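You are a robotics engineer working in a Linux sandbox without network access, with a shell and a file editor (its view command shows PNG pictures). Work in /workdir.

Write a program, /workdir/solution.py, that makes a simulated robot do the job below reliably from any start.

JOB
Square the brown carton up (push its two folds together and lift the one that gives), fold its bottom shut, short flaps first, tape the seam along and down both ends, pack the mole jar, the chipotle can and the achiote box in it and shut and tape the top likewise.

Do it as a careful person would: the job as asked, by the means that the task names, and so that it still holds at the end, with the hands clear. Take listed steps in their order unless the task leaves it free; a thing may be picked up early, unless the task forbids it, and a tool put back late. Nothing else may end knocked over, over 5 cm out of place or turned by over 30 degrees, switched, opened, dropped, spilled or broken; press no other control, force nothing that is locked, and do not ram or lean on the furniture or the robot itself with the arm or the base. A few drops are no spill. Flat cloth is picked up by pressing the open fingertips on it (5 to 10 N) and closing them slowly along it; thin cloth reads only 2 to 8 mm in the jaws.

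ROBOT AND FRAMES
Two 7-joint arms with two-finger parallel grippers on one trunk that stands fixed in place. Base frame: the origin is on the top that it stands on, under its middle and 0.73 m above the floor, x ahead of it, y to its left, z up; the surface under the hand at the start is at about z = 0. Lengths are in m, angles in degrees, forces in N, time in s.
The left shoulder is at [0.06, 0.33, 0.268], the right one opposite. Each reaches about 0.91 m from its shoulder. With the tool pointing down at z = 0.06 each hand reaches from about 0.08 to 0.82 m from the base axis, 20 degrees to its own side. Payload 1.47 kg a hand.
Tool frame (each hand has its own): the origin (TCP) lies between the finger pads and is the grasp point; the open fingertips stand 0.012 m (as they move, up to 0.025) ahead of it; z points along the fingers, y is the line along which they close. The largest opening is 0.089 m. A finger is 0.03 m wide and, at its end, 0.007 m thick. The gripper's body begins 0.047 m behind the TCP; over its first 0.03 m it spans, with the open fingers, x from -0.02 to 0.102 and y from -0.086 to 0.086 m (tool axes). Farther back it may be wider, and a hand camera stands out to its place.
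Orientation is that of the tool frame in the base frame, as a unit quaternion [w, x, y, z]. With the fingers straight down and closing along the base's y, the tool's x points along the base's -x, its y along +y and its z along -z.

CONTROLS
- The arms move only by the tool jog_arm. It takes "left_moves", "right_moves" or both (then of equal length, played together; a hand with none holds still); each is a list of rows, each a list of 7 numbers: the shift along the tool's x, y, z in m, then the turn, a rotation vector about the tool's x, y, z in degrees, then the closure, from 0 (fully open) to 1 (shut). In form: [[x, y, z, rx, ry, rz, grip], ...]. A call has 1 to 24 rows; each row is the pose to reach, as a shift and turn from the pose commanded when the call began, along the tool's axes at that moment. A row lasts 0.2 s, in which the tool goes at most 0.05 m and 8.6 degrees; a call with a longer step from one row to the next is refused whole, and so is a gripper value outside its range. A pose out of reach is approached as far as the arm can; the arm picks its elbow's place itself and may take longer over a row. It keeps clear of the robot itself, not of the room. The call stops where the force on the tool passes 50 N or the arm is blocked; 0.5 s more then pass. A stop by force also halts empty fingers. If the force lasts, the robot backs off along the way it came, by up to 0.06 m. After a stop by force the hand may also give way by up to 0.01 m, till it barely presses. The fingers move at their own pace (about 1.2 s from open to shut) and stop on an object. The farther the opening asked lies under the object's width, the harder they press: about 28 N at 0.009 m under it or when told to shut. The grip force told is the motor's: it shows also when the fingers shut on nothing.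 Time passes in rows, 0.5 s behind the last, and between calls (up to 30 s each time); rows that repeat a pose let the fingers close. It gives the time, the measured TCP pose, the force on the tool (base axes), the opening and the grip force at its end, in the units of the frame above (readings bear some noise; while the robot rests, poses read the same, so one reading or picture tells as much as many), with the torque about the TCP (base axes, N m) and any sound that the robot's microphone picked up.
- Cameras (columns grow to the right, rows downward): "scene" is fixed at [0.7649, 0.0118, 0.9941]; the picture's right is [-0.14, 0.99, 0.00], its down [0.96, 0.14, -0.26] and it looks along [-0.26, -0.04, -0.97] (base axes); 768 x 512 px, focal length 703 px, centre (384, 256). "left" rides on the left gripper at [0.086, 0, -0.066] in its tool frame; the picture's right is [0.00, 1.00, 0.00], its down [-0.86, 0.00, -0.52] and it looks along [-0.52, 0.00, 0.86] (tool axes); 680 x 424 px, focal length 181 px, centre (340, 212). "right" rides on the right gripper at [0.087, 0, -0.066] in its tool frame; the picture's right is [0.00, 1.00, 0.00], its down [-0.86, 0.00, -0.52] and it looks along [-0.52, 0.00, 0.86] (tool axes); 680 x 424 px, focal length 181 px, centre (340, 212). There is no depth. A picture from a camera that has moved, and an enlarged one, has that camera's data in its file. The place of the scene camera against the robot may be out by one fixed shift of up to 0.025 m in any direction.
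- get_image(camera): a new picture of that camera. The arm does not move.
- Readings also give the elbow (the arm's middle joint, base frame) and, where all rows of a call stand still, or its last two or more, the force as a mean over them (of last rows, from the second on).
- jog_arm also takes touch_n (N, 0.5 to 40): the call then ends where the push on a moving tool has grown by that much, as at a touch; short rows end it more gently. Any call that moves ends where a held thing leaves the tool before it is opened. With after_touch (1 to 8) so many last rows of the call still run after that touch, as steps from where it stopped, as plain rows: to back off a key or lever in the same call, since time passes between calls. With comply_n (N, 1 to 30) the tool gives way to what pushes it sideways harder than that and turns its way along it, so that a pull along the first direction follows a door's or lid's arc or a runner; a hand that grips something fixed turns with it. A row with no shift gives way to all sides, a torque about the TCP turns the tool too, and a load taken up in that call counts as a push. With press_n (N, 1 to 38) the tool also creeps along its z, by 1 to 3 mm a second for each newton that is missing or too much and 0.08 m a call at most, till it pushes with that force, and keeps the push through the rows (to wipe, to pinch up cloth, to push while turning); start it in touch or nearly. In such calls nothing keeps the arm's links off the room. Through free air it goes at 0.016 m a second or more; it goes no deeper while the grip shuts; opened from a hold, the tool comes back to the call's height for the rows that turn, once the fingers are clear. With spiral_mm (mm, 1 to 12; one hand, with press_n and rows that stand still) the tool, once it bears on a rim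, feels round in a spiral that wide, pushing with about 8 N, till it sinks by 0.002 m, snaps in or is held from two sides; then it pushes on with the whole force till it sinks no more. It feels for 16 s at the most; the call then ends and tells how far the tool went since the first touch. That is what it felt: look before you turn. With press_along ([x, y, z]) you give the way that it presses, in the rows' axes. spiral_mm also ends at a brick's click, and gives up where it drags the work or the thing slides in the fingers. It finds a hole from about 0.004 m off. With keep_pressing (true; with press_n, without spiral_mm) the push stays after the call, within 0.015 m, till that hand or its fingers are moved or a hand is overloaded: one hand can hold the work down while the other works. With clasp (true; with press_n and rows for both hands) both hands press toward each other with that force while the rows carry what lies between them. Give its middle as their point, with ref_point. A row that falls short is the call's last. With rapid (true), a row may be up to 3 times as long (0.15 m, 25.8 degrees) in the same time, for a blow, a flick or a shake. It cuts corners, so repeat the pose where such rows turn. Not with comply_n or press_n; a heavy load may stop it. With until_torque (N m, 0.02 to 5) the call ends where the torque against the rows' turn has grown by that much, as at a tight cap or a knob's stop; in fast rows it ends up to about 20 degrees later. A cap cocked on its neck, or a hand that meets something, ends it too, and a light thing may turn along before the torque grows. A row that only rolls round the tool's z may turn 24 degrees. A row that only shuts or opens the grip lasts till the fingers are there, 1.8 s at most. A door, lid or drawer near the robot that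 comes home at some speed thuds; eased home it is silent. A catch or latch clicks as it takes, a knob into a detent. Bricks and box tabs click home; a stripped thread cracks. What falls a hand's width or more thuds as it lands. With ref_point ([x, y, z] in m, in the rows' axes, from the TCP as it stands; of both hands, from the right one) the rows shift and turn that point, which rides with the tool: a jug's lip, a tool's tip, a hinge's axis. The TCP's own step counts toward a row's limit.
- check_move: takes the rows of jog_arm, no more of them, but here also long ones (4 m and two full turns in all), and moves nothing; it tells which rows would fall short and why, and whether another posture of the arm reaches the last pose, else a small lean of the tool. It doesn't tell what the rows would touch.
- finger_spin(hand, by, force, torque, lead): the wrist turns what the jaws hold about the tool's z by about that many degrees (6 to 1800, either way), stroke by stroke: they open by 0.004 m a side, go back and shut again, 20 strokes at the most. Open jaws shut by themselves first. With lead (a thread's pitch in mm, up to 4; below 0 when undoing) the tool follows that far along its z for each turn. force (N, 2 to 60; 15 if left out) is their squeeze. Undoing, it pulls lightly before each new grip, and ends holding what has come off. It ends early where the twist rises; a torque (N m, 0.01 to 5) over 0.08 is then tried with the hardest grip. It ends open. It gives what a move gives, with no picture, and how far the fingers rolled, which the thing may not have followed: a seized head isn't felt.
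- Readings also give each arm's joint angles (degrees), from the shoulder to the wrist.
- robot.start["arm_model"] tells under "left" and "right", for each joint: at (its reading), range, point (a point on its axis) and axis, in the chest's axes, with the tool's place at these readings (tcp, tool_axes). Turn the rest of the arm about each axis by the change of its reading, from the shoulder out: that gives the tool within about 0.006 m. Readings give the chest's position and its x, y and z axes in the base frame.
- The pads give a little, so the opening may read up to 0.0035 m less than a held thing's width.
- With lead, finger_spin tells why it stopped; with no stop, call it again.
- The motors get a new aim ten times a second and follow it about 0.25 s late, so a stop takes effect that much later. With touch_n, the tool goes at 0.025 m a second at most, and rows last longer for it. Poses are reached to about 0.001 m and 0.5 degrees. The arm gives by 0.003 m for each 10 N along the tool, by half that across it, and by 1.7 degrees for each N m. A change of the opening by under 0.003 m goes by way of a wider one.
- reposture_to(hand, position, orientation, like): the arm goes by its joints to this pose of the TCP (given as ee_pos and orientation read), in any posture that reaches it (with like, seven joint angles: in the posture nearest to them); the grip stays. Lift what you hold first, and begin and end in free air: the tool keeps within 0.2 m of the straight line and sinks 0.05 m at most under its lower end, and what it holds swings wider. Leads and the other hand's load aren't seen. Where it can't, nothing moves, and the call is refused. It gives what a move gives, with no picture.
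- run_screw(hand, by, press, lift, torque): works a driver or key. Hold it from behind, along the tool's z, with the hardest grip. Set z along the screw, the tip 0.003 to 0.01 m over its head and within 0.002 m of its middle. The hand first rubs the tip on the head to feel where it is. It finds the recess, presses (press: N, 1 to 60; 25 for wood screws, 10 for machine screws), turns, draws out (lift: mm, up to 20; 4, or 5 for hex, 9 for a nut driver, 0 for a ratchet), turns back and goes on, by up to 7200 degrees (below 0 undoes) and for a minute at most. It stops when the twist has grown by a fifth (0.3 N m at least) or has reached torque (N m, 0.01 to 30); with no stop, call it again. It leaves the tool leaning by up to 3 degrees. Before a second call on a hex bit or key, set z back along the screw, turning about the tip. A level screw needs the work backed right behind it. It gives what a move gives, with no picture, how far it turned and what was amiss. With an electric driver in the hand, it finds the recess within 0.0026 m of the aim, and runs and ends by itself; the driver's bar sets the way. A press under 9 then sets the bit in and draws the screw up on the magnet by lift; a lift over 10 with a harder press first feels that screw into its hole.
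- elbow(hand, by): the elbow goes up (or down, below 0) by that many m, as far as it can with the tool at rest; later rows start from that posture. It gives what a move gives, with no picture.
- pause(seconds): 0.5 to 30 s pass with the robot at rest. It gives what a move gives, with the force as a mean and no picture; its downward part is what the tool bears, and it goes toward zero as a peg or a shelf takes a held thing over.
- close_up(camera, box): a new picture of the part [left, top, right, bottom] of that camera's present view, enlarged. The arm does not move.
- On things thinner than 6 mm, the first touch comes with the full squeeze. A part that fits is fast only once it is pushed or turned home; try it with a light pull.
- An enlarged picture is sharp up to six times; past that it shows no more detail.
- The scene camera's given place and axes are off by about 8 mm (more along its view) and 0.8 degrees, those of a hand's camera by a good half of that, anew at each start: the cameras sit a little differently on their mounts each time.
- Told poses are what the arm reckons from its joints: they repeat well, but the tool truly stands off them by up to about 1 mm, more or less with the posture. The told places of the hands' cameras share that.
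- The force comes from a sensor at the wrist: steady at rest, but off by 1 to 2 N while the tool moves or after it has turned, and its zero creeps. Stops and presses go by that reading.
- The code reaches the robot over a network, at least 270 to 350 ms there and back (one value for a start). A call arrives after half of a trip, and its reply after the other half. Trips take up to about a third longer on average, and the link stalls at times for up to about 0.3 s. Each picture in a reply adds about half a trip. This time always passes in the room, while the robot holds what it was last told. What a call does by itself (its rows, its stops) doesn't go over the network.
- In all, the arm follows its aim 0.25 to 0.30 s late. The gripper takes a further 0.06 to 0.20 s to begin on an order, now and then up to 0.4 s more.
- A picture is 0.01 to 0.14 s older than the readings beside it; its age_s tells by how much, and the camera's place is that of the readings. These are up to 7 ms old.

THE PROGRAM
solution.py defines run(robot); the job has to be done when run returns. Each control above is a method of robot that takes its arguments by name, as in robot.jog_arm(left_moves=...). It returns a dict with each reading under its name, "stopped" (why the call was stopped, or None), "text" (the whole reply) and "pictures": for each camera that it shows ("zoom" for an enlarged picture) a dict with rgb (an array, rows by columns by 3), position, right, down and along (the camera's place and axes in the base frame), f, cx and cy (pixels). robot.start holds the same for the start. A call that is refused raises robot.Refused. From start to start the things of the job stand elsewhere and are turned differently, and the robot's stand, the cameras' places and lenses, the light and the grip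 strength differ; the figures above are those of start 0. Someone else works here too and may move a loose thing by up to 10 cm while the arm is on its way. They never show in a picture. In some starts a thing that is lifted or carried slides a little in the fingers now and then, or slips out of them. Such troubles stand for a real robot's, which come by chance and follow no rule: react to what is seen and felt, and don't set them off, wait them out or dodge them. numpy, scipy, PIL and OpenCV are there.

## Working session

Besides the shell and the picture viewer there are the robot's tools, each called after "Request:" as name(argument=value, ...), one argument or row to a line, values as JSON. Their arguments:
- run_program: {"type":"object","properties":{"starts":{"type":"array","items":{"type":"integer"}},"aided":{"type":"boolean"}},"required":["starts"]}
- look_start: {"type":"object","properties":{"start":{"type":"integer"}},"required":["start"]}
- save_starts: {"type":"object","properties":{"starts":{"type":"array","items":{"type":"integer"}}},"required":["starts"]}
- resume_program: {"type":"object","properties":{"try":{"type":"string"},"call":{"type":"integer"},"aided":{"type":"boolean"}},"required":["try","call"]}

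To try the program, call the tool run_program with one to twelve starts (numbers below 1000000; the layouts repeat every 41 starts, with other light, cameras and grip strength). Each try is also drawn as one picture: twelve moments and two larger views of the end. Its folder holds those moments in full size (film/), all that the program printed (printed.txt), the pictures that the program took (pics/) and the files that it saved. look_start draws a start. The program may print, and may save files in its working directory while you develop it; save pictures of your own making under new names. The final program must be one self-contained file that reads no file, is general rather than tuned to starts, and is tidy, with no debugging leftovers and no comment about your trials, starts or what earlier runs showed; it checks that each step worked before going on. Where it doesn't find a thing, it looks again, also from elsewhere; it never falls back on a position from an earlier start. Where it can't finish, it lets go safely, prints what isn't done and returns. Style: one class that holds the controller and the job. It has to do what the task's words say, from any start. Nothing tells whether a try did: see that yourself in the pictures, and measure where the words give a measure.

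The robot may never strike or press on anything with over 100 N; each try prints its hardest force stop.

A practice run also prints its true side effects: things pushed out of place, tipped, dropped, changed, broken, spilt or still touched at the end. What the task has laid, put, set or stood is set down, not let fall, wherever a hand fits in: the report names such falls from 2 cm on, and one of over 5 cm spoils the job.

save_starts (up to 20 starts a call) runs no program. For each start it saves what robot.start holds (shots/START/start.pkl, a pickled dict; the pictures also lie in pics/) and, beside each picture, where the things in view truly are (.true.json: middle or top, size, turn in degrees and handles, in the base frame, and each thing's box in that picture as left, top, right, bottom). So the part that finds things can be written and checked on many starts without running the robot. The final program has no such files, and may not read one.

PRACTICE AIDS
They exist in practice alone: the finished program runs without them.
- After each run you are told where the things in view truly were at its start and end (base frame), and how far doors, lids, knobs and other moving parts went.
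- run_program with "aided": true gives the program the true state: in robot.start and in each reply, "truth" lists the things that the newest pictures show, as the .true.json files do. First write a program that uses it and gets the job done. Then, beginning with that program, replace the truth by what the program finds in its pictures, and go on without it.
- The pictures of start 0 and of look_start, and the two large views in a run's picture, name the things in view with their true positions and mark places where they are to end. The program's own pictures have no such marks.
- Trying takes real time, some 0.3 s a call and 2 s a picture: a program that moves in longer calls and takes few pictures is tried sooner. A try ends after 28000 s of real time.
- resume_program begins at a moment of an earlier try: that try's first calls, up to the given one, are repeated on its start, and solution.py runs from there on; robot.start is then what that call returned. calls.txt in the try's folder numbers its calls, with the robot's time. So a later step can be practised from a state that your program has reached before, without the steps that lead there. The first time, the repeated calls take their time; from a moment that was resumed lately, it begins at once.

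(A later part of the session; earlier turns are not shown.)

```bash
cd /workdir && wc -l src/* && cat src/a_geom.py
```

```text
  205 src/a_geom.py
  250 src/b_sight.py
  289 src/c_motion.py
  187 src/d_find.py
  412 src/e_job.py
   91 src/f_pack.py
 1434 total
import re
from functools import partial
from itertools import product
from types import SimpleNamespace

import cv2
import numpy as np
from scipy import ndimage, optimize
from scipy.spatial.transform import Rotation

HANDS = ("left", "right")
OTHER = {"left": "right", "right": "left"}
SIDE = {"left": 1, "right": -1}
X, Y, UP = np.eye(3)


class Trouble(Exception):
    """A step did not work and cannot be mended."""


# ---------------------------------------------------------------- geometry

def vec(*values):
    return np.array(values, float)


def norm(v):
    return np.linalg.norm(v, axis=-1)


def unit(v):
    v = np.asarray(v, float)
    return v / norm(v)[..., None]


def sin(degrees):
    return np.sin(np.radians(degrees))


def cos(degrees):
    return np.cos(np.radians(degrees))


def wrap(degrees, period=360):
    return (degrees + period / 2) % period - period / 2


def heading(v):
    return np.degrees(np.arctan2(v[1], v[0]))


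def rot(axis, degrees):
    return Rotation.from_rotvec(unit(axis) * degrees, degrees=True).as_matrix()


def rotvec(R):
    return Rotation.from_matrix(R).as_rotvec(degrees=True)


def frame(z, x):
    """Axes with this z and with x as near to the given one as can be."""
    z, x = unit(z), np.asarray(x, float)
    x = unit(x - z * (x @ z))
    return np.column_stack([x, np.cross(z, x), z])


def steps_between(a, b, step, turn):
    return max(1, int(np.ceil(max(norm(b[0] - a[0]) / step, norm(rotvec(a[1].T @ b[1])) / turn) - 1e-6)))


def between(a, b, n):
    """n poses (place, axes, grip) that lead evenly from a to b."""
    turn = rotvec(a[1].T @ b[1])
    return [(a[0] + (b[0] - a[0]) * i / n,
             a[1] @ Rotation.from_rotvec(turn * i / n, degrees=True).as_matrix(), b[2]) for i in range(1, n + 1)]


def densify(path, step=0.04, turn=12):
    return [path[0]] + [w for a, b in zip(path, path[1:]) for w in between(a, b, steps_between(a, b, step, turn))]


def block(centre, R, size):
    """An obstacle: a box with these axes."""
    return np.asarray(centre, float), R, np.asarray(size, float) / 2


def gap_to_blocks(centres, radii, blocks):
    """Least distance between balls (..., n, 3) and boxes."""
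    gap = np.full(centres.shape[:-2], 1.0)
    for middle, R, half in blocks:
        d = np.abs((centres - middle) @ R) - half
        gap = np.minimum(gap, (norm(np.maximum(d, 0)) + np.minimum(d.max(-1), 0) - radii).min(-1))
    return gap


def gap_to_balls(centres, radii, others, other_radii):
    square = ((centres ** 2).sum(-1)[..., :, None] + (others ** 2).sum(-1)[..., None, :]
              - 2 * centres @ np.swapaxes(others, -1, -2))
    return (np.sqrt(np.maximum(square, 0)) - radii[:, None] - other_radii).min((-1, -2))


# -------------------------------------------------------------- kinematics

OPENING = 0.0888
TIP = 0.025  # the shut fingertips stand this far ahead of the TCP
AWKWARD = vec(5, 0, 8, 0, 3, 0, 1) * 1e-4  # what each degree of a joint takes off a posture's mark

# Balls that cover the left arm: link, place from the shoulder with all joints at zero, radius.
# The right arm is its mirror image.
ARM_BALLS = np.array([
    (0, 0, 0, 0, .055), (1, 0, -.088, 0, .058), (1, 0, -.085, .07, .05), (1, 0, -.06, .13, .05),
    (1, 0, 0, .17, .05), (2, .02, 0, .24, .05), (2, .0525, 0, .293, .048), (3, .0525, .075, .293, .048),
    (3, .015, .07, .34, .045), (3, -.025, .045, .39, .045), (3, -.025, 0, .43, .043), (4, -.025, 0, .5, .043),
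    (4, -.025, .06, .555, .036), (4, -.025, .06, .635, .042), (5, -.025, 0, .635, .043),
    (5, -.065, 0, .635, .043), (5, -.105, 0, .63, .048), (5, -.101, 0, .69, .044)])


def fingertip(grip):
    """How far a pad stands beside the TCP, and its tip ahead of it."""
    return OPENING / 2 * (1 - grip), TIP - 0.013 * (1 - grip) ** 2.4


def hand_balls(grip):
    """Balls (x, y, z, radius in the tool frame) that cover a gripper and its camera."""
    half, tip = fingertip(grip)
    balls = [(0, 0, -.155, .044), (-.044, 0, -.088, .019), (-.044, 0, -.11, .019),
             (.092, 0, -.076, .024), (.06, 0, -.105, .012)]
    for s in (-1, 1):
        balls += [(0, s * .028, -.068, .026), (0, s * .024, -.095, .03), (0, s * .014, -.125, .037),
                  (0, s * (half + .004), tip - .032, .015), (0, s * (half + .008), tip - .052, .015),
                  (0, s * (.036 + .77 * half), -.052 - .3 * half, .017)]
        balls += [(x, s * (half + .003), tip - .007, .007) for x in (-.008, .008)]
    return np.array(balls)


def poke(point, out, lean, grip=1.0, turn=np.eye(3), edge=0.0):
    """The tool pose with the fingertips at a point, leaning out to the side that its camera is on.

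    With edge, the point lies that far from the middle of the tips toward the camera."""
    R = turn @ frame(-UP * cos(lean) - out * sin(lean), out)
    return point - R @ vec(edge, 0, fingertip(grip)[1]), R, grip


def moved(pose, by, grip=None):
    return pose[0] + by, pose[1], pose[2] if grip is None else grip


class Arm:
    """Kinematics of one arm, for many postures (n, 7) at once."""

    def __init__(self, model, chest):
        self.at, self.range = np.array(model["at"]), np.array(model["range"]).T
        self.points, self.axes = np.array(model["point"]) + chest, unit(model["axis"])
        self.tcp = np.array(model["tcp"]) + chest
        self.tool = Rotation.from_matrix(np.array(model["tool_axes"]).T).as_matrix()
        self.skew = np.cross(np.eye(3)[None], self.axes[:, None])
        self.link, self.radii = ARM_BALLS[:, 0].astype(int), ARM_BALLS[:, 4]
        R, t = self.links(np.zeros((1, 7)))
        places = self.points[0] + ARM_BALLS[:, 1:4] * (1, np.sign(self.points[0, 1]), 1)
        self.local = np.einsum("sji,sj->si", R[0, self.link], places - t[0, self.link])

    def links(self, q):
        angle = (q - self.at)[..., None, None]
        R = np.eye(3) + sin(angle) * self.skew + (1 - cos(angle)) * (self.skew @ self.skew)
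        t = self.points - np.einsum("nkij,kj->nki", R, self.points)
        for k in range(1, 7):
            t[:, k] = t[:, k - 1] + np.einsum("nij,nj->ni", R[:, k - 1], t[:, k])
            R[:, k] = R[:, k - 1] @ R[:, k]
        return R, t

    def pose(self, q):
        R, t = self.links(q)
        return R[:, 6] @ self.tcp + t[:, 6], R[:, 6] @ self.tool

    def balls(self, q):
        R, t = self.links(q)
        return np.einsum("nsij,sj->nsi", R[:, self.link], self.local) + t[:, self.link]

    def solve(self, q, place, axes, rounds):
        """Moves the postures to a tool pose by the least joint motion; also gives what is left of the error."""
        for k in range(rounds + 1):
            R, t = self.links(q)
            tcp = R[:, 6] @ self.tcp + t[:, 6]
            twist = Rotation.from_matrix(axes @ np.swapaxes(R[:, 6] @ self.tool, 1, 2)).as_rotvec()
            error = np.hstack([place - tcp, twist])
            if k == rounds or np.abs(error).max() < 3e-4:
                break
            spin = np.einsum("nkij,kj->nki", R, self.axes)
            lever = tcp[:, None] - np.einsum("nkij,kj->nki", R, self.points) - t
            Jt = np.concatenate([np.cross(spin, lever), spin], 2)
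            dq = np.degrees(Jt @ np.linalg.solve(np.swapaxes(Jt, 1, 2) @ Jt + 2e-5 * np.eye(6), error[..., None]))[..., 0]
            dq *= np.minimum(1, 25 / (np.abs(dq).max(1, keepdims=True) + 1e-9))
            q = np.clip(q + dq, *self.range)
        return q, np.abs(error).max(1)

    def postures(self, place, axes, near, rng, tries=120):
        """Distinct postures that reach a tool pose."""
        seeds = rng.uniform([-100, -60, -110, 40, -170, -70, -170], [100, 70, 110, 150, 170, 130, 170], (tries, 7))
        q, error = self.solve(np.vstack([near, near + rng.normal(0, 20, (15, 7)), seeds]), place, axes, 22)
        q = q[(error < 1e-3) & (np.abs(q[:, 0]) < 115) & (np.abs(q[:, 2]) < 115)]
        return q[np.sort(np.unique(np.round(q / 14), axis=0, return_index=True)[1])]

    def slack(self, q):
        """Degrees left to the nearest joint limit, or to a stretched elbow."""
        return np.minimum(np.minimum(q - self.range[0], self.range[1] - q).min(-1), q[..., 3] - 30)
```

```bash
cd /workdir && cat src/b_sight.py
```

```text
# ------------------------------------------------------------------ sight

LONG, SHORT, WALL, FLAP, CARD = 0.24, 0.17, 0.101, 0.086, 0.004  # the carton's panels
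END, FLANK = LONG / 2 + CARD, SHORT / 2 + CARD  # from its middle to the outer faces of its walls
TUBE = WALL / 2 + FLAP  # from its middle to the rim of its open flaps
TALL, LOW = WALL + FLAP + CARD / 2, WALL + CARD  # its height with one side open and with both shut
HUB = vec(0.129, 0.026, 0)  # middle of the tape roll, from the middle of the gun's handle
GOODS = {"mole jar": (0.054, 0.054, 0.068), "chipotle can": (0.056, 0.056, 0.046), "achiote box": (0.085, 0.045, 0.03)}


def slab(length, width, low, high, at=(0, 0, 0)):
    """A prism: its lower and its upper corners."""
    ring = [(x * length / 2, y * width / 2) for x, y in ((1, 1), (-1, 1), (-1, -1), (1, -1))]
    return np.array([[(x, y, z) for x, y in ring] for z in (low, high)]) + at


def drum(radius, low, high, at=(0, 0, 0)):
    return np.array([[(1.02 * radius * cos(a), 1.02 * radius * sin(a), z) for a in range(0, 360, 30)] for z in (low, high)]) + at


def sides(height):
    """The two long walls of a standing carton, with their flaps up to this height."""
    return [slab(2 * END - CARD, CARD, 0, height, s * (FLANK - CARD / 2) * Y) for s in (-1, 1)]


SLEEVE = np.array(sides(2 * TUBE) + [slab(CARD, 2 * FLANK - CARD, CARD, 2 * TUBE - CARD, s * (END - CARD / 2) * X) for s in (-1, 1)])
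LEAFLET_LEAN = rot(Y, -25.4)
# What things look like: prisms, each with the colour that fills it and a weight. A carton's x runs along its seam.
SHAPES = {
    "flat": [(slab(LONG + SHORT - 0.005, 2 * TUBE, 0.003, 0.011), "brown", 1)],
    "lying tube": [(SLEEVE[..., [0, 2, 1]] + (0, -TUBE, FLANK), "brown", 1)],
    "lying": [(slab(2 * END, TALL, 0, 2 * FLANK), "brown", 1)],
    "tube": [(SLEEVE, "brown", 1)],
    "tall trough": [(np.array(sides(2 * TUBE) + [slab(2 * END, 2 * FLANK, 0, TALL - CARD)]), "brown", 1)],
    "low trough": [(np.array(sides(TALL) + [slab(2 * END, 2 * FLANK, 0, LOW - CARD)]), "brown", 1)],
    "tall": [(slab(2 * END, 2 * FLANK, 0, TALL), "brown", 1)],
    "low": [(slab(2 * END, 2 * FLANK, 0, LOW), "brown", 1)],
    "tape gun": [(drum(0.037, 0.053, 0.055, HUB), "red", 1), (slab(0.128, 0.022, 0.013, 0.045, (0.002, 0, 0)), "red", 1)],
    "mole jar": [(drum(0.027, 0.013, 0.072), "dark", 1), (drum(0.027, 0.06, 0.072), "dark", -1),
                 (drum(0.026, 0.071, 0.072), "gold", 1.5)],
    "chipotle can": [(drum(0.028, 0.009, 0.05), "dark", 1), (drum(0.028, 0.044, 0.05), "dark", -1),
                     (drum(0.028, 0.048, 0.05), "grey", 0.3)],
    "achiote box": [(slab(0.085, 0.045, 0.004, 0.034), "grey", -0.5), (slab(0.085, 0.045, 0.004, 0.034), "yellow", 0.5)],
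    "tray": [(slab(0.299, 0.149, 0.011, 0.012), "line", 1), (slab(0.284, 0.134, 0.011, 0.012), "line", -1)],
    "leaflet": [(slab(0.001, width, z - half, z + half, (0, y, 0)) @ LEAFLET_LEAN.T, "tinted", weight)
                for z in (0.075, 0.218) for y in (0.05, -0.05, 0.15, -0.15)
                for width, half, weight in ((0.086, 0.036, 2), (0.104, 0.065, -1))]}
# How each colour is told from redness, yellowness and lightness, all against the carton's brown: 1 is sure, -1 is not.
COLOURS = {
    "brown": lambda r, y, l: np.minimum((r + 0.5 * y + 0.16) / 0.1, (r + 0.14) / 0.06).clip(-1, 1) * (r < 0.62) * (y < 0.45),
    "red": lambda r, y, l: (r - 0.5 * y - 0.42) / 0.25,
    "dark": lambda r, y, l: np.minimum.reduce([(r + 0.05) / 0.1, (0.4 - y) / 0.15, (-0.35 - l) / 0.3]),
    "gold": lambda r, y, l: np.minimum.reduce([(y - r - 0.06) / 0.07, (0.12 - r) / 0.07, (0.5 - y) / 0.12]),
    "yellow": lambda r, y, l: ((r + y - 0.15) / 0.25).clip(-0.5, 1) * (l > -1),
    "tinted": lambda r, y, l: ((r + 0.15) / 0.08).clip(0, 1) * (r < 0.3) * (y < 0.3),
    "grey": lambda r, y, l: (-0.24 - r - y) / 0.12,
    "line": lambda r, y, l: (cv2.morphologyEx(l, cv2.MORPH_BLACKHAT, np.ones((9, 9))) - 0.06) / 0.25 * (r < -0.1)}
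LEAST_QUALITY = {"carton": 0.75, "tape gun": 0.3}


def axes_of(pose, left=False):
    """A thing's middle on the table and its axes along and across; with left, along points to the robot's left."""
    along = rot(UP, 90 + wrap(pose[2] - 90, 180) if left else pose[2]) @ X
    return vec(pose[0], pose[1], 0), along, np.cross(along, UP)


def placed(points, pose):
    """Points of a thing in the base frame, for poses (x, y, heading, and perhaps the slant of its upright edges)."""
    x, y, turn, *slant = np.asarray(pose).T[(...,) + (None,) * (points.ndim - 1)]
    along = points[..., 0] + (points[..., 2] - FLANK) * sin(slant[0]) if slant else points[..., 0]
    return np.stack(np.broadcast_arrays(x + along * cos(turn) - points[..., 1] * sin(turn),
                                        y + along * sin(turn) + points[..., 1] * cos(turn),
                                        points[..., 2] * (cos(slant[0]) if slant else 1)), -1)


def new_camera(trust):
    """What is known of a camera: how it sits on its mount and how it shows the carton's brown."""
    return SimpleNamespace(trust=trust, error=np.zeros(6), brown=vec(0.23, 0.38, 4.77))


class View:
    """One picture, less the parts that the robot hides."""

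    def __init__(self, picture, camera, centres, radii):
        self.camera, self.place = camera, np.array(picture["position"])
        self.axes = np.column_stack([picture[k] for k in ("right", "down", "along")])
        self.focus, self.middle = picture["f"], vec(picture["cx"], picture["cy"]) - 0.5
        r, g, b = np.moveaxis(np.log(cv2.GaussianBlur(np.float32(picture["rgb"]), (0, 0), 0.8) + 4), 2, 0)
        self.tones, self.sums = np.stack([r - g, g - b, g]), {}
        v, u = np.mgrid[1.5:g.shape[0]:4, 1.5:g.shape[1]:4]
        rays = unit(np.stack([u - self.middle[0], v - self.middle[1], 0 * u + self.focus], -1))
        centres = (centres - self.place) @ self.axes - camera.error[:3]
        far = norm(centres) > radii + 0.02
        hidden = (rays @ centres[far].T > np.sqrt(norm(centres[far]) ** 2 - radii[far] ** 2)).any(-1)
        self.seen = np.float32((cv2.resize(np.uint8(hidden), g.shape[::-1]) == 0) & (r > np.log(20)))

    def project(self, points, error=None):
        """Pixels and depths."""
        error = self.camera.error if error is None else error
        d = ((points - self.place) @ self.axes - error[:3]) @ (np.eye(3) + np.cross(np.eye(3), error[3:]))
        depth = np.maximum(d[..., 2], 0.02)
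        return self.middle + self.focus * d[..., :2] / depth[..., None], depth

    def hide(self, points):
        pixels = self.project(points.reshape(-1, 3))[0].clip(-9000, 9000)
        cv2.fillConvexPoly(self.seen, cv2.convexHull(np.int32(pixels)), 0)
        self.sums = {}

    def colour(self, name):
        tones = self.tones - np.float32(self.camera.brown)[:, None, None]
        return self.seen * (1 if name == "seen" else COLOURS[name](*tones).clip(-1, 1))

    def read(self, image, pixels):
        return ndimage.map_coordinates(image, [pixels[..., 1], pixels[..., 0]], order=1)

    def sample(self, points):
        """The tones at points, against the carton's brown; nan where they are not seen."""
        pixels = self.project(points)[0]
        tones = np.stack([self.read(t, pixels) for t in self.tones], -1) - self.camera.brown
        return np.where(self.read(self.seen, pixels)[..., None] > 0.9, tones, np.nan)

    def cover(self, prisms, name, rough, small):
        """Sums a colour over the outline of each prism or group of prisms (n, ..., 2, corners, 3), in square metres."""
        rows, key = 8 if rough else 32, (name, rough, *self.camera.brown)
        if key not in self.sums:
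            image = self.colour(name).clip(-0.15 if rough and name not in ("brown", "grey") else -1, 1)
            self.sums[key] = np.pad(image, ((1, 1), (1, 0))).cumsum(1)
        n = len(prisms)
        low, high = np.moveaxis(np.float32(self.project(prisms.reshape(n, -1, *prisms.shape[-3:]))[0]), 2, 0)
        a = np.concatenate([low, high, low], 2)[..., None, :]
        b = np.concatenate([np.roll(low, 1, 2), np.roll(high, 1, 2), high], 2)[..., None, :]
        top, bottom = (f(a[..., 1], (1, 2)).clip(0, len(self.seen)) for f in (np.min, np.max))
        v = (top + (bottom - top) * np.float32((np.arange(rows) + 0.5) / rows))[:, None]
        t = (v[:, None] - a[..., 1]) / (b[..., 1] - a[..., 1] + 1e-6)
        u, cut = a[..., 0] + t * (b[..., 0] - a[..., 0]), (t >= 0) & (t <= 1)
        left = np.where(cut, u, 1e4).min(2)
        right, left = np.sort(np.maximum(np.where(cut, u, -1e4).max(2), left), 1), np.sort(left, 1)
        left[:, 1:] = np.maximum(left[:, 1:], right[:, :-1])
        sums = ndimage.map_coordinates(self.sums[key], [[v + 1 + 0 * left] * 2, [left + 0.5, right + 0.5]], order=1, mode="nearest")
        middle = prisms.reshape(n, -1, 3)[:n if rough else 1].mean(1) - self.place
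        scale = np.maximum(middle @ self.axes[:, 2], 0) ** 3 / norm(middle) / self.focus ** 2 if small else 1.5e-6
        return (sums[1] - sums[0]).sum(1).mean(1) * (bottom - top)[:, 0] * scale


def likeness(views, shape, poses, rough=False):
    small = np.ptp(shape[0][0][..., 0]) < 0.2
    return sum(view.camera.trust * weight * view.cover(placed(prism, poses), colour, rough, small)
               for view in views for prism, colour, weight in shape)


def fit(views, shape, guess, spread):
    """The pose near a guess in which a shape suits the views best, and its score."""
    rng, mean, cov = np.random.default_rng(0), np.array(guess, float), np.diag(np.square(spread))
    for _ in range(11):
        poses = np.vstack([mean, rng.multivariate_normal(mean, cov, 30 * len(mean))])
        best = poses[np.argsort(-likeness(views, shape, poses))[:4 * len(mean)]]
        cov = 0.2 * cov + 0.8 * (best - mean).T @ (best - mean) / len(best)
        mean = best.mean(0)
    return mean, likeness(views, shape, mean[None])[0]


def search(views, shape, xs, ys, turns, *more):
    """The best pose over ranges (from, to, step)."""
    ranges = (xs, ys, turns, *more)
    poses = np.stack(np.meshgrid(*(np.arange(*r) for r in ranges)), -1).reshape(-1, len(ranges))
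    scores = np.concatenate([likeness(views, shape, part, True) for part in np.array_split(poses, len(poses) // 2000 + 1)])
    step, found = vec(*(r[2] for r in ranges)), []
    for _ in range(4):
        guess = poses[scores.argmax()]
        found.append(fit(views, shape, guess, 0.7 * step))
        scores[(np.abs(poses - guess) < 1.5 * step).all(1)] = -1
        if scores.max() < 0.4 * found[0][1]:
            break
    return max(found, key=lambda f: f[1])[0]


def quality(views, shape, pose):
    """How well the seen parts of a shape are filled with its colours: 1 at best, 0 if too little of it is seen."""
    points = placed(shape[0][0], pose).reshape(-1, 3)
    if sum(np.isfinite(view.sample((points[:, None] + points) / 2)).mean() for view in views) < 0.6:
        return 0.0
    seen = [(prism, "seen", abs(weight) if colour == "grey" else weight)
            for prism, colour, weight in shape if colour != "tinted" or weight > 0]
    return likeness(views, shape, pose[None])[0] / (likeness(views, seen, pose[None])[0] + 1e-9)


def around(pose, reach, step, turn=0, turn_step=10):
    """Search ranges about a pose."""
    return [(middle - half, middle + half + 1e-6, by)
            for middle, half, by in zip(pose, (reach, reach, turn), (step, step, turn_step))]


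def mesh(xs, ys, z):
    return np.stack(np.meshgrid(np.arange(*xs), np.arange(*ys), [z]), -1).reshape(-1, 3)


def calibrate(views, pose):
    """Finds the flat carton's pose and the cameras' errors together, from its edges in all the views."""
    half, marks = (LONG + SHORT) / 2, []
    edges = [(vec(0, s * TUBE, 0), s * Y, X * np.linspace(-0.01, 0.19, 12)[:, None], 0.004, 0.014) for s in (-1, 1)]
    for s, low, high in ((-1, 0, 0.008), (1, 0.006, 0.014)):
        edges += [(vec(s * (half - 0.003), side * 0.093, 0), s * X, Y * np.linspace(-0.03, 0.03, 5)[:, None], low, high)
                  for side in (-1, 1)]
    for view in views:
        rough, brown = fit([view], SHAPES["flat"], pose, (0.015, 0.015, 2))[0], view.colour("brown")
        for middle, out, along, low, high in edges:
            for spot in middle + along:
                line = view.project(placed(spot + (low + high) / 2 * UP + out * np.linspace(-0.016, 0.016, 65)[:, None], rough))[0]
                values = view.read(brown, line)
                if view.read(view.seen, line).min() > 0.9 and values[:8].mean() > 0.8 and values[-8:].mean() < -0.7:
                    inside = ((values - values[-8:].mean()) / (1 - values[-8:].mean())).sum() - 0.5
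                    pixel = [np.interp(inside, np.arange(65), line[:, k]) for k in (0, 1)]
                    ends = [[spot + z * UP + 0.01 * k * np.cross(UP, out) for k in (-1, 1)] for z in (low, high)]
                    marks.append((view, pixel, ends))
    cameras = list({id(v.camera): v.camera for v in views}.values())
    groups = [(v, [c is v.camera for c in cameras].index(True), *(np.array([m[k] for m in marks if m[0] is v]) for k in (1, 2)))
              for v in views]
    doubt = np.array([[0.003] * 3 + [0.005] * 3 if c.trust == 1 else [0.015] * 3 + [0.01] * 3 for c in cameras])

    def misfit(x):
        errors, out = x[3:].reshape(-1, 6) * doubt, [x[3:] / 2] * 4
        for view, k, pixels, ends in groups:
            if len(pixels):
                ends = view.project(placed(ends, pose + x[:3] * (0.01, 0.01, 1)), errors[k])[0]
                way, off = unit(ends[:, :, 1] - ends[:, :, 0]), pixels[:, None] - ends[:, :, 0]
                out.append((way[..., 0] * off[..., 1] - way[..., 1] * off[..., 0]).min(1) / 1.2)
        return np.concatenate(out)

    result = optimize.least_squares(misfit, np.zeros(3 + doubt.size), loss="soft_l1")
    if len(marks) > 40 and np.percentile(np.abs(result.fun[-len(marks):]), 90) < 2:
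        for camera, error in zip(cameras, result.x[3:].reshape(-1, 6) * doubt):
            camera.error = error
        return pose + result.x[:3] * (0.01, 0.01, 1)
    return pose


# ---------------------------------------------------------------- the job

NOTHING = np.zeros((0, 4))
GUN_GRIP = 0.045  # the fingers take the handle this far from its middle, toward the roll
ROLLER, ROLLER_RADIUS = vec(-0.191, -0.033, 0.008), 0.012  # in the frame of the tool that holds the gun
GUN_BALLS = np.array([(-.188, -.034, .008, .03), (-.084, .026, .008, .058), (-.14, -.025, .008, .03),
                      (.1, 0, .008, .02), (.06, 0, .008, .02), (-.04, 0, .008, .03)])
ROOMY = 0.6  # a mark at which a way is good enough
ROLLS = (10, 0, 20, -10, 32, -22, 45, -35)  # how far a hand may lean toward the robot, best first
STYLES = [(roll, lean) for lean in (0, 20) for roll in ROLLS]  # likewise for a clasp, with more lean to the side
# How the goods are gripped: the TCP's height, its place from their middle toward the camera, and the tool's lean.
GRASPS = {"mole jar": (0.052, 0.006, 17), "chipotle can": (0.048, 0.006, 17), "achiote box": (0.032, -0.037, 0)}
```

```bash
cd /workdir && cat src/c_motion.py
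```

```text
class Packer:
    """Drives both arms and does the job."""

    def __init__(self, robot):
        self.robot, self.reply = robot, robot.start
        self.rng = np.random.default_rng(0)
        self.arm = {h: Arm(robot.start["arm_model"][h], np.array(robot.start["chest position"])) for h in HANDS}
        self.aim = {h: (*self.measured(h), 0.0) for h in HANDS}  # commanded place, axes and grip
        self.load = {h: np.zeros((0, 4)) for h in HANDS}  # balls round what a hand holds, in its tool frame
        self.things = {}  # name: obstacle blocks
        self.pose = {}  # name: x, y and heading
        self.form = "flat"  # the carton's shape
        self.upright = False  # whether its top is up
        self.table_end = None
        self.holding_down = False  # whether the left hand presses on the carton
        self.sounds = []
        self.cameras = {"left": new_camera(1), "right": new_camera(1), "scene": new_camera(0.5)}

    # ------------------------------------------------------------ readings

    def measured(self, hand):
        w, x, y, z = self.reply[hand + "_orientation"]
        return np.array(self.reply[hand + "_ee_pos"]), Rotation.from_quat([x, y, z, w]).as_matrix()

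    def joints(self, hand):
        return np.array(self.reply[hand + "_joint angles"])

    def force(self, hand):
        return np.array(self.reply.get(hand + "_mean force", self.reply[hand + "_wrist_force"]))

    def width(self, hand):
        return self.reply[hand + "_gripper_width"]

    # -------------------------------------------------------------- moving

    def move(self, steps, step=0.04, turn=7.5, **options):
        """Plays steps {hand: (place, axes, grip)} one after the other. Tells whether they ran to their end."""
        rows, last = [], dict(self.aim)
        for goals in steps:
            n = max(steps_between(last[h], goal, step, turn) for h, goal in goals.items())
            rows += [dict(zip(goals, row)) for row in zip(*(between(last[h], goal, n) for h, goal in goals.items()))]
            last.update(goals)
        while rows:
            batch, before = rows[:int(np.ceil(len(rows) / np.ceil(len(rows) / 22)))], dict(self.aim)
            moves = {}
            for h in batch[0]:
                self.guard(h, [row[h] for row in batch])
                p0, R0, _ = self.aim[h]
                moves[h + "_moves"] = [np.r_[R0.T @ (p - p0), rotvec(R0.T @ R), g].tolist() for p, R, g in (r[h] for r in batch)]
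            self.call("jog_arm", **moves, **options)
            self.aim.update(batch[-1])
            stopped = self.reply["stopped"]
            if stopped:
                if "as much as" not in stopped: print("halt", stopped[8:100])  # DEV
                self.settle()
                self.keep_holding(before, batch[0])
                row = min(int(re.search(r"row (\d+)", stopped + "row 99")[1]), len(batch))
                return self.mere_parting(stopped) and self.move(rows[row - 1:], step, turn, **options)
            rows = rows[len(batch):]
            for h, (place, axes, grip) in batch[-1].items():
                (p, R), give = self.measured(h), norm(self.force(h))
                if norm(place - p) > 0.006 + 0.0012 * give or norm(rotvec(axes.T @ R)) > 3 + 0.4 * give:
                    print("astray", h, place - p, self.joints(h), self.reply["text"].split("time:")[0])  # DEV
                    self.aim[h], stopped = (p, R, grip), True
            if stopped:
                return False
        return True

    def call(self, control, **arguments):
        self.reply = getattr(self.robot, control)(**arguments)
        self.sounds += (self.reply.get("heard") or "").replace(",", " ").split()

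    def settle(self):
        """After a stop, both hands are commanded to stay where they are."""
        self.aim = {h: (*self.measured(h), self.aim[h][2]) for h in HANDS}

    def mere_parting(self, stopped):
        """Whether a stop only tells that fingers which pressed on something have come off it."""
        return "held thing" in stopped and not any(len(self.load[h]) and h + " hand" in stopped for h in HANDS)

    def keep_holding(self, before, moving):
        """Takes up again the push of the left hand, which a stop has ended."""
        if self.holding_down and "left" not in moving:
            self.move([{"left": before["left"]}])

    def go(self, hand, *poses, **options):
        return self.move([{hand: pose} for pose in poses], **options)

    def shift(self, hand, by, **options):
        return self.go(hand, moved(self.aim[hand], by), **options)

    def grip(self, hand, closure):
        return self.go(hand, moved(self.aim[hand], 0, closure))

    def press(self, hand, way, newtons, rest, give, most):
        """Edges along a way till the push, over the force at rest, is as asked. give: metres for each newton."""
        gone = 0.0
        for _ in range(12):
            missing = newtons + (self.force(hand) - rest) @ way
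            if abs(missing) < 0.3 + 0.08 * newtons:
                return True
            by = float(np.clip(missing * give, -0.008, min(0.008, most - gone)))
            gone += by
            if abs(by) < 1e-4 or not self.shift(hand, by * way, step=0.004):
                break
        return False

    # ------------------------------------------------------------ planning

    def blocks(self, but=()):
        return [b for name, blocks in self.things.items() if name not in but for b in blocks]

    def body(self, hand, q, grip):
        """Centres and radii of the balls round an arm, its hand and its load."""
        arm, tool = self.arm[hand], np.vstack([hand_balls(grip), self.load[hand]])
        p, R = arm.pose(q)
        return (np.concatenate([arm.balls(q), p[:, None] + tool[:, :3] @ np.swapaxes(R, 1, 2)], 1),
                np.r_[arm.radii, tool[:, 3]])

    def standing(self, hand):
        centres, radii = self.body(hand, self.joints(hand)[None], self.aim[hand][2])
        return centres[0], radii

    def hand_gap(self, hand, path, but=()):
        """How near a hand and its load come to the things along a path."""
        path = densify(path)
        tools = [np.vstack([hand_balls(g), self.load[hand]]) for _, _, g in path]
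        centres = np.array([p + tool[:, :3] @ R.T for (p, R, _), tool in zip(path, tools)])
        return gap_to_blocks(centres, tools[0][:, 3], self.blocks(but)).min()

    def follow(self, hand, q, path, avoid=None):
        """Tracks a path from each posture. Gives their marks (above 0: it can be done) and their tracks."""
        arm, tracks, worst, haste = self.arm[hand], [], np.zeros(len(q)), np.zeros(len(q))
        for p, R, _ in densify(path):
            new, error = arm.solve(q, p, R, 3)
            worst, haste = np.maximum(worst, error / 0.004), np.maximum(haste, np.abs(new - q).max(1))
            tracks.append(new)
            q = new
        tracks = np.stack(tracks, 1)
        balls = arm.balls(tracks.reshape(-1, 7))
        gap = gap_to_blocks(balls, arm.radii, self.blocks())
        if avoid is not None:
            gap = np.minimum(gap, gap_to_balls(balls, arm.radii, *avoid) - 0.01)
        gap, slack = gap.reshape(len(q), -1).min(1), arm.slack(tracks).min(1)
        mark = np.minimum.reduce([(gap - 0.005) / 0.05, (slack - 3) / 25, (45 - haste) / 28]).clip(None, 1)
        return np.where(worst > 1, np.minimum(mark, 0) - np.log(np.maximum(worst, 1)), mark), tracks

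    def explain(self, hand, track):  # DEV
        if track is None: return print(hand, "no posture")  # DEV
        arm = self.arm[hand]; G = {n: gap_to_blocks(arm.balls(track)[:, :, None], arm.radii[:, None], b).min(0) for n, b in self.things.items()}  # DEV
        n = min(G, key=lambda n: G[n].min())  # DEV
        print(hand, n, "gap %.3f ball %d slack %.0f haste %.0f" % (G[n].min(), G[n].argmin(), arm.slack(track).min(), np.abs(np.diff(track, axis=0)).max(initial=0)), track[arm.slack(track).argmin()].round())  # DEV
    def guard(self, hand, rows):
        """Refuses rows that would run the arm into something."""
        arm = self.arm[hand]
        track = self.follow(hand, self.joints(hand)[None], [self.aim[hand]] + rows[::-3][::-1])[1][0]
        gaps = gap_to_blocks(arm.balls(track), arm.radii, self.blocks())
        if gaps.min() < min(0, gaps[0] - 0.005):
            self.explain(hand, track)  # DEV
            raise Trouble(f"the {hand} arm would hit something")

    def plan(self, hand, path, avoid=None, tries=160):
        """The best posture to begin a path in: its mark and its track."""
        now = self.joints(hand)
        q = self.arm[hand].postures(path[0][0], path[0][1], now, self.rng, tries)
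        if not len(q):
            return -9.0, None
        marks, tracks = self.follow(hand, q, path, avoid)
        elbow = self.arm[hand].balls(q)[:, 6, 2]
        best = np.argmax(np.minimum(marks, 0.3 + 0.25 * marks) - 0.0004 * norm(q - now) + 0.6 * elbow - np.abs(q) @ AWKWARD)
        return marks[best], tracks[best]

    def route(self, hand, goal):
        """Postures by which an arm gets to a goal through free air."""
        arm, grip, start = self.arm[hand], self.aim[hand][2], self.joints(hand)
        blocks, other, own = self.blocks(), self.standing(OTHER[hand]), len(ARM_BALLS)

        def gaps(q):
            centres, radii = self.body(hand, q, grip)
            foot = [block(arm.points[0] - 0.15 * UP, np.eye(3), (0.11, 0.11, 0.3))]
            return np.minimum.reduce([gap_to_blocks(centres, radii, blocks), gap_to_balls(centres, radii, *other) - 0.01,
                                      gap_to_blocks(centres[:, own - 4:], radii[own - 4:], foot),
                                      gap_to_balls(centres[:, own - 3:], radii[own - 3:], centres[:, :7], radii[:7]),
                                      gap_to_balls(centres[:, own + 1:], radii[own + 1:], centres[:, 7:12], radii[7:12]) + 0.01])

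        ends = gaps(np.array([start, goal])) - 0.003

        def free(a, b):
            q = np.linspace(a, b, int(np.abs(b - a).max() / 3) + 2)
            need = np.minimum(0.03, np.minimum(ends[0] + 0.0005 * norm(q - start), ends[1] + 0.0005 * norm(q - goal)))
            return (gaps(q) >= need).all()

        def chain(tree, k):
            return [] if k < 0 else chain(tree, tree[k][1]) + [tree[k][0]]

        if free(start, goal):
            return [goal]
        trees = [(start, -1)], [(goal, -1)]
        for tree in trees:  # straight up is the likeliest way out
            p, R = arm.pose(tree[0][0][None])
            for rise in (0.06, 0.13, 0.22):
                q = arm.solve(tree[-1][0][None], p[0] + rise * UP, R[0], 8)[0][0]
                if free(tree[-1][0], q):
                    tree.append((q, len(tree) - 1))
        pairs = [(i, j) for i in range(len(trees[0])) for j in range(len(trees[1]))]
        for attempt in range(1500):
            for i, j in pairs:
                if free(trees[0][i][0], trees[1][j][0]):
                    way, short = chain(trees[0], i) + chain(trees[1], j)[::-1], []
                    while len(way) > 1:
                        way = way[next(k for k in range(len(way) - 1, 0, -1) if k == 1 or free(way[0], way[k])):]
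                        short.append(way[0])
                    return short
            side, pairs = attempt % 2, []
            target = start + (goal - start) * self.rng.random() + self.rng.normal(0, 20 + attempt / 25, 7)
            target = np.clip(target, arm.range[0] + 8, arm.range[1] - 8)
            k = int(np.argmin([norm(q - target) for q, _ in trees[side]]))
            origin = trees[side][k][0]
            q = origin + (target - origin) * min(1, self.rng.uniform(20, 90) / norm(target - origin))
            if q[3] > 35 and free(origin, q):
                trees[side].append((q, k))
                mate = int(np.argmin([norm(w - q) for w, _ in trees[1 - side]]))
                pairs = [(mate, len(trees[1]) - 1) if side else (len(trees[0]) - 1, mate)]
        print("route", start.round(), goal.round(), ends, len(trees[0]), len(trees[1]))  # DEV
        raise Trouble(f"there is no free way for the {hand} arm")

    def swing(self, hand, q, depth=0):
        """Goes to a posture along the straight line between the joint angles."""
        way = np.linspace(self.joints(hand), q, 15)
        p, R = self.arm[hand].pose(way)
        bulge = norm(p - np.linspace(p[0], p[-1], 15)).max()
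        if depth >= 3 or (bulge < 0.12 and p[:, 2].min() > min(p[0, 2], p[-1, 2]) - 0.03):
            try:
                before = dict(self.aim)
                self.call("reposture_to", hand=hand, position=p[-1].tolist(), like=q.tolist(),
                          orientation=np.roll(Rotation.from_matrix(R[-1]).as_quat(), 1).tolist())
                self.aim[hand], stopped = (*self.measured(hand), self.aim[hand][2]), self.reply["stopped"]
                if np.abs(q - self.joints(hand)).max() > 8 or stopped: print("swing", hand, q.round(), self.joints(hand), stopped)  # DEV
                if not stopped:
                    return
                self.settle()
                self.keep_holding(before, [hand])
                if not self.mere_parting(stopped) or len(self.load[hand]) or depth > 4:
                    raise Trouble(f"the {hand} arm was stopped on its way")
            except self.robot.Refused as refusal:
                print("refused", hand, depth, q.round(), refusal)  # DEV
                if depth >= 3:
                    if not self.go(hand, *[(a, b, self.aim[hand][2]) for a, b in zip(p[2::3], R[2::3])]):
                        raise Trouble(f"the {hand} arm cannot get on")
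                    return
        self.swing(hand, (self.joints(hand) + q) / 2, depth + 1)
        self.swing(hand, q, depth + 1)

    def reach(self, steps):
        """Brings the hands to the first of the steps, in postures that suit all of them."""
        goals = {}
        for hand in steps[0]:
            avoid = None if OTHER[hand] in steps[0] else self.standing(OTHER[hand])
            mark, track = self.plan(hand, [step[hand] for step in steps], avoid)
            if mark < 0.4: print("reach", round(mark, 2), end=" "); self.explain(hand, track)  # DEV
            if mark < -0.1:
                raise Trouble(f"the {hand} arm has no room to work")
            goals[hand] = track[0]

        def room(hand):
            return gap_to_balls(*self.body(hand, goals[hand][None], 0), *self.standing(OTHER[hand]))[0]

        for hand in sorted(goals, key=room, reverse=True):
            for q in self.route(hand, goals[hand]):
                self.swing(hand, q)
        self.move(steps[:1])

    def choose(self, way, options, but=("carton", "table"), best=-np.inf):
        """The first option whose way leaves hands and arms enough room, or else the one that leaves most, and its mark."""
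        choice = None
        for option in options:
            steps = way(option)
            paths = {hand: [step[hand] for step in steps] for hand in steps[0]}
            mark = min(self.hand_gap(hand, path, but) for hand, path in paths.items()) / 0.02
            for hand, path in paths.items():
                if mark > best:
                    mark = min(mark, self.plan(hand, path, tries=40)[0])
            if mark > best:
                best, choice = mark, option
            if best > ROOMY:
                break
        return choice, best
```

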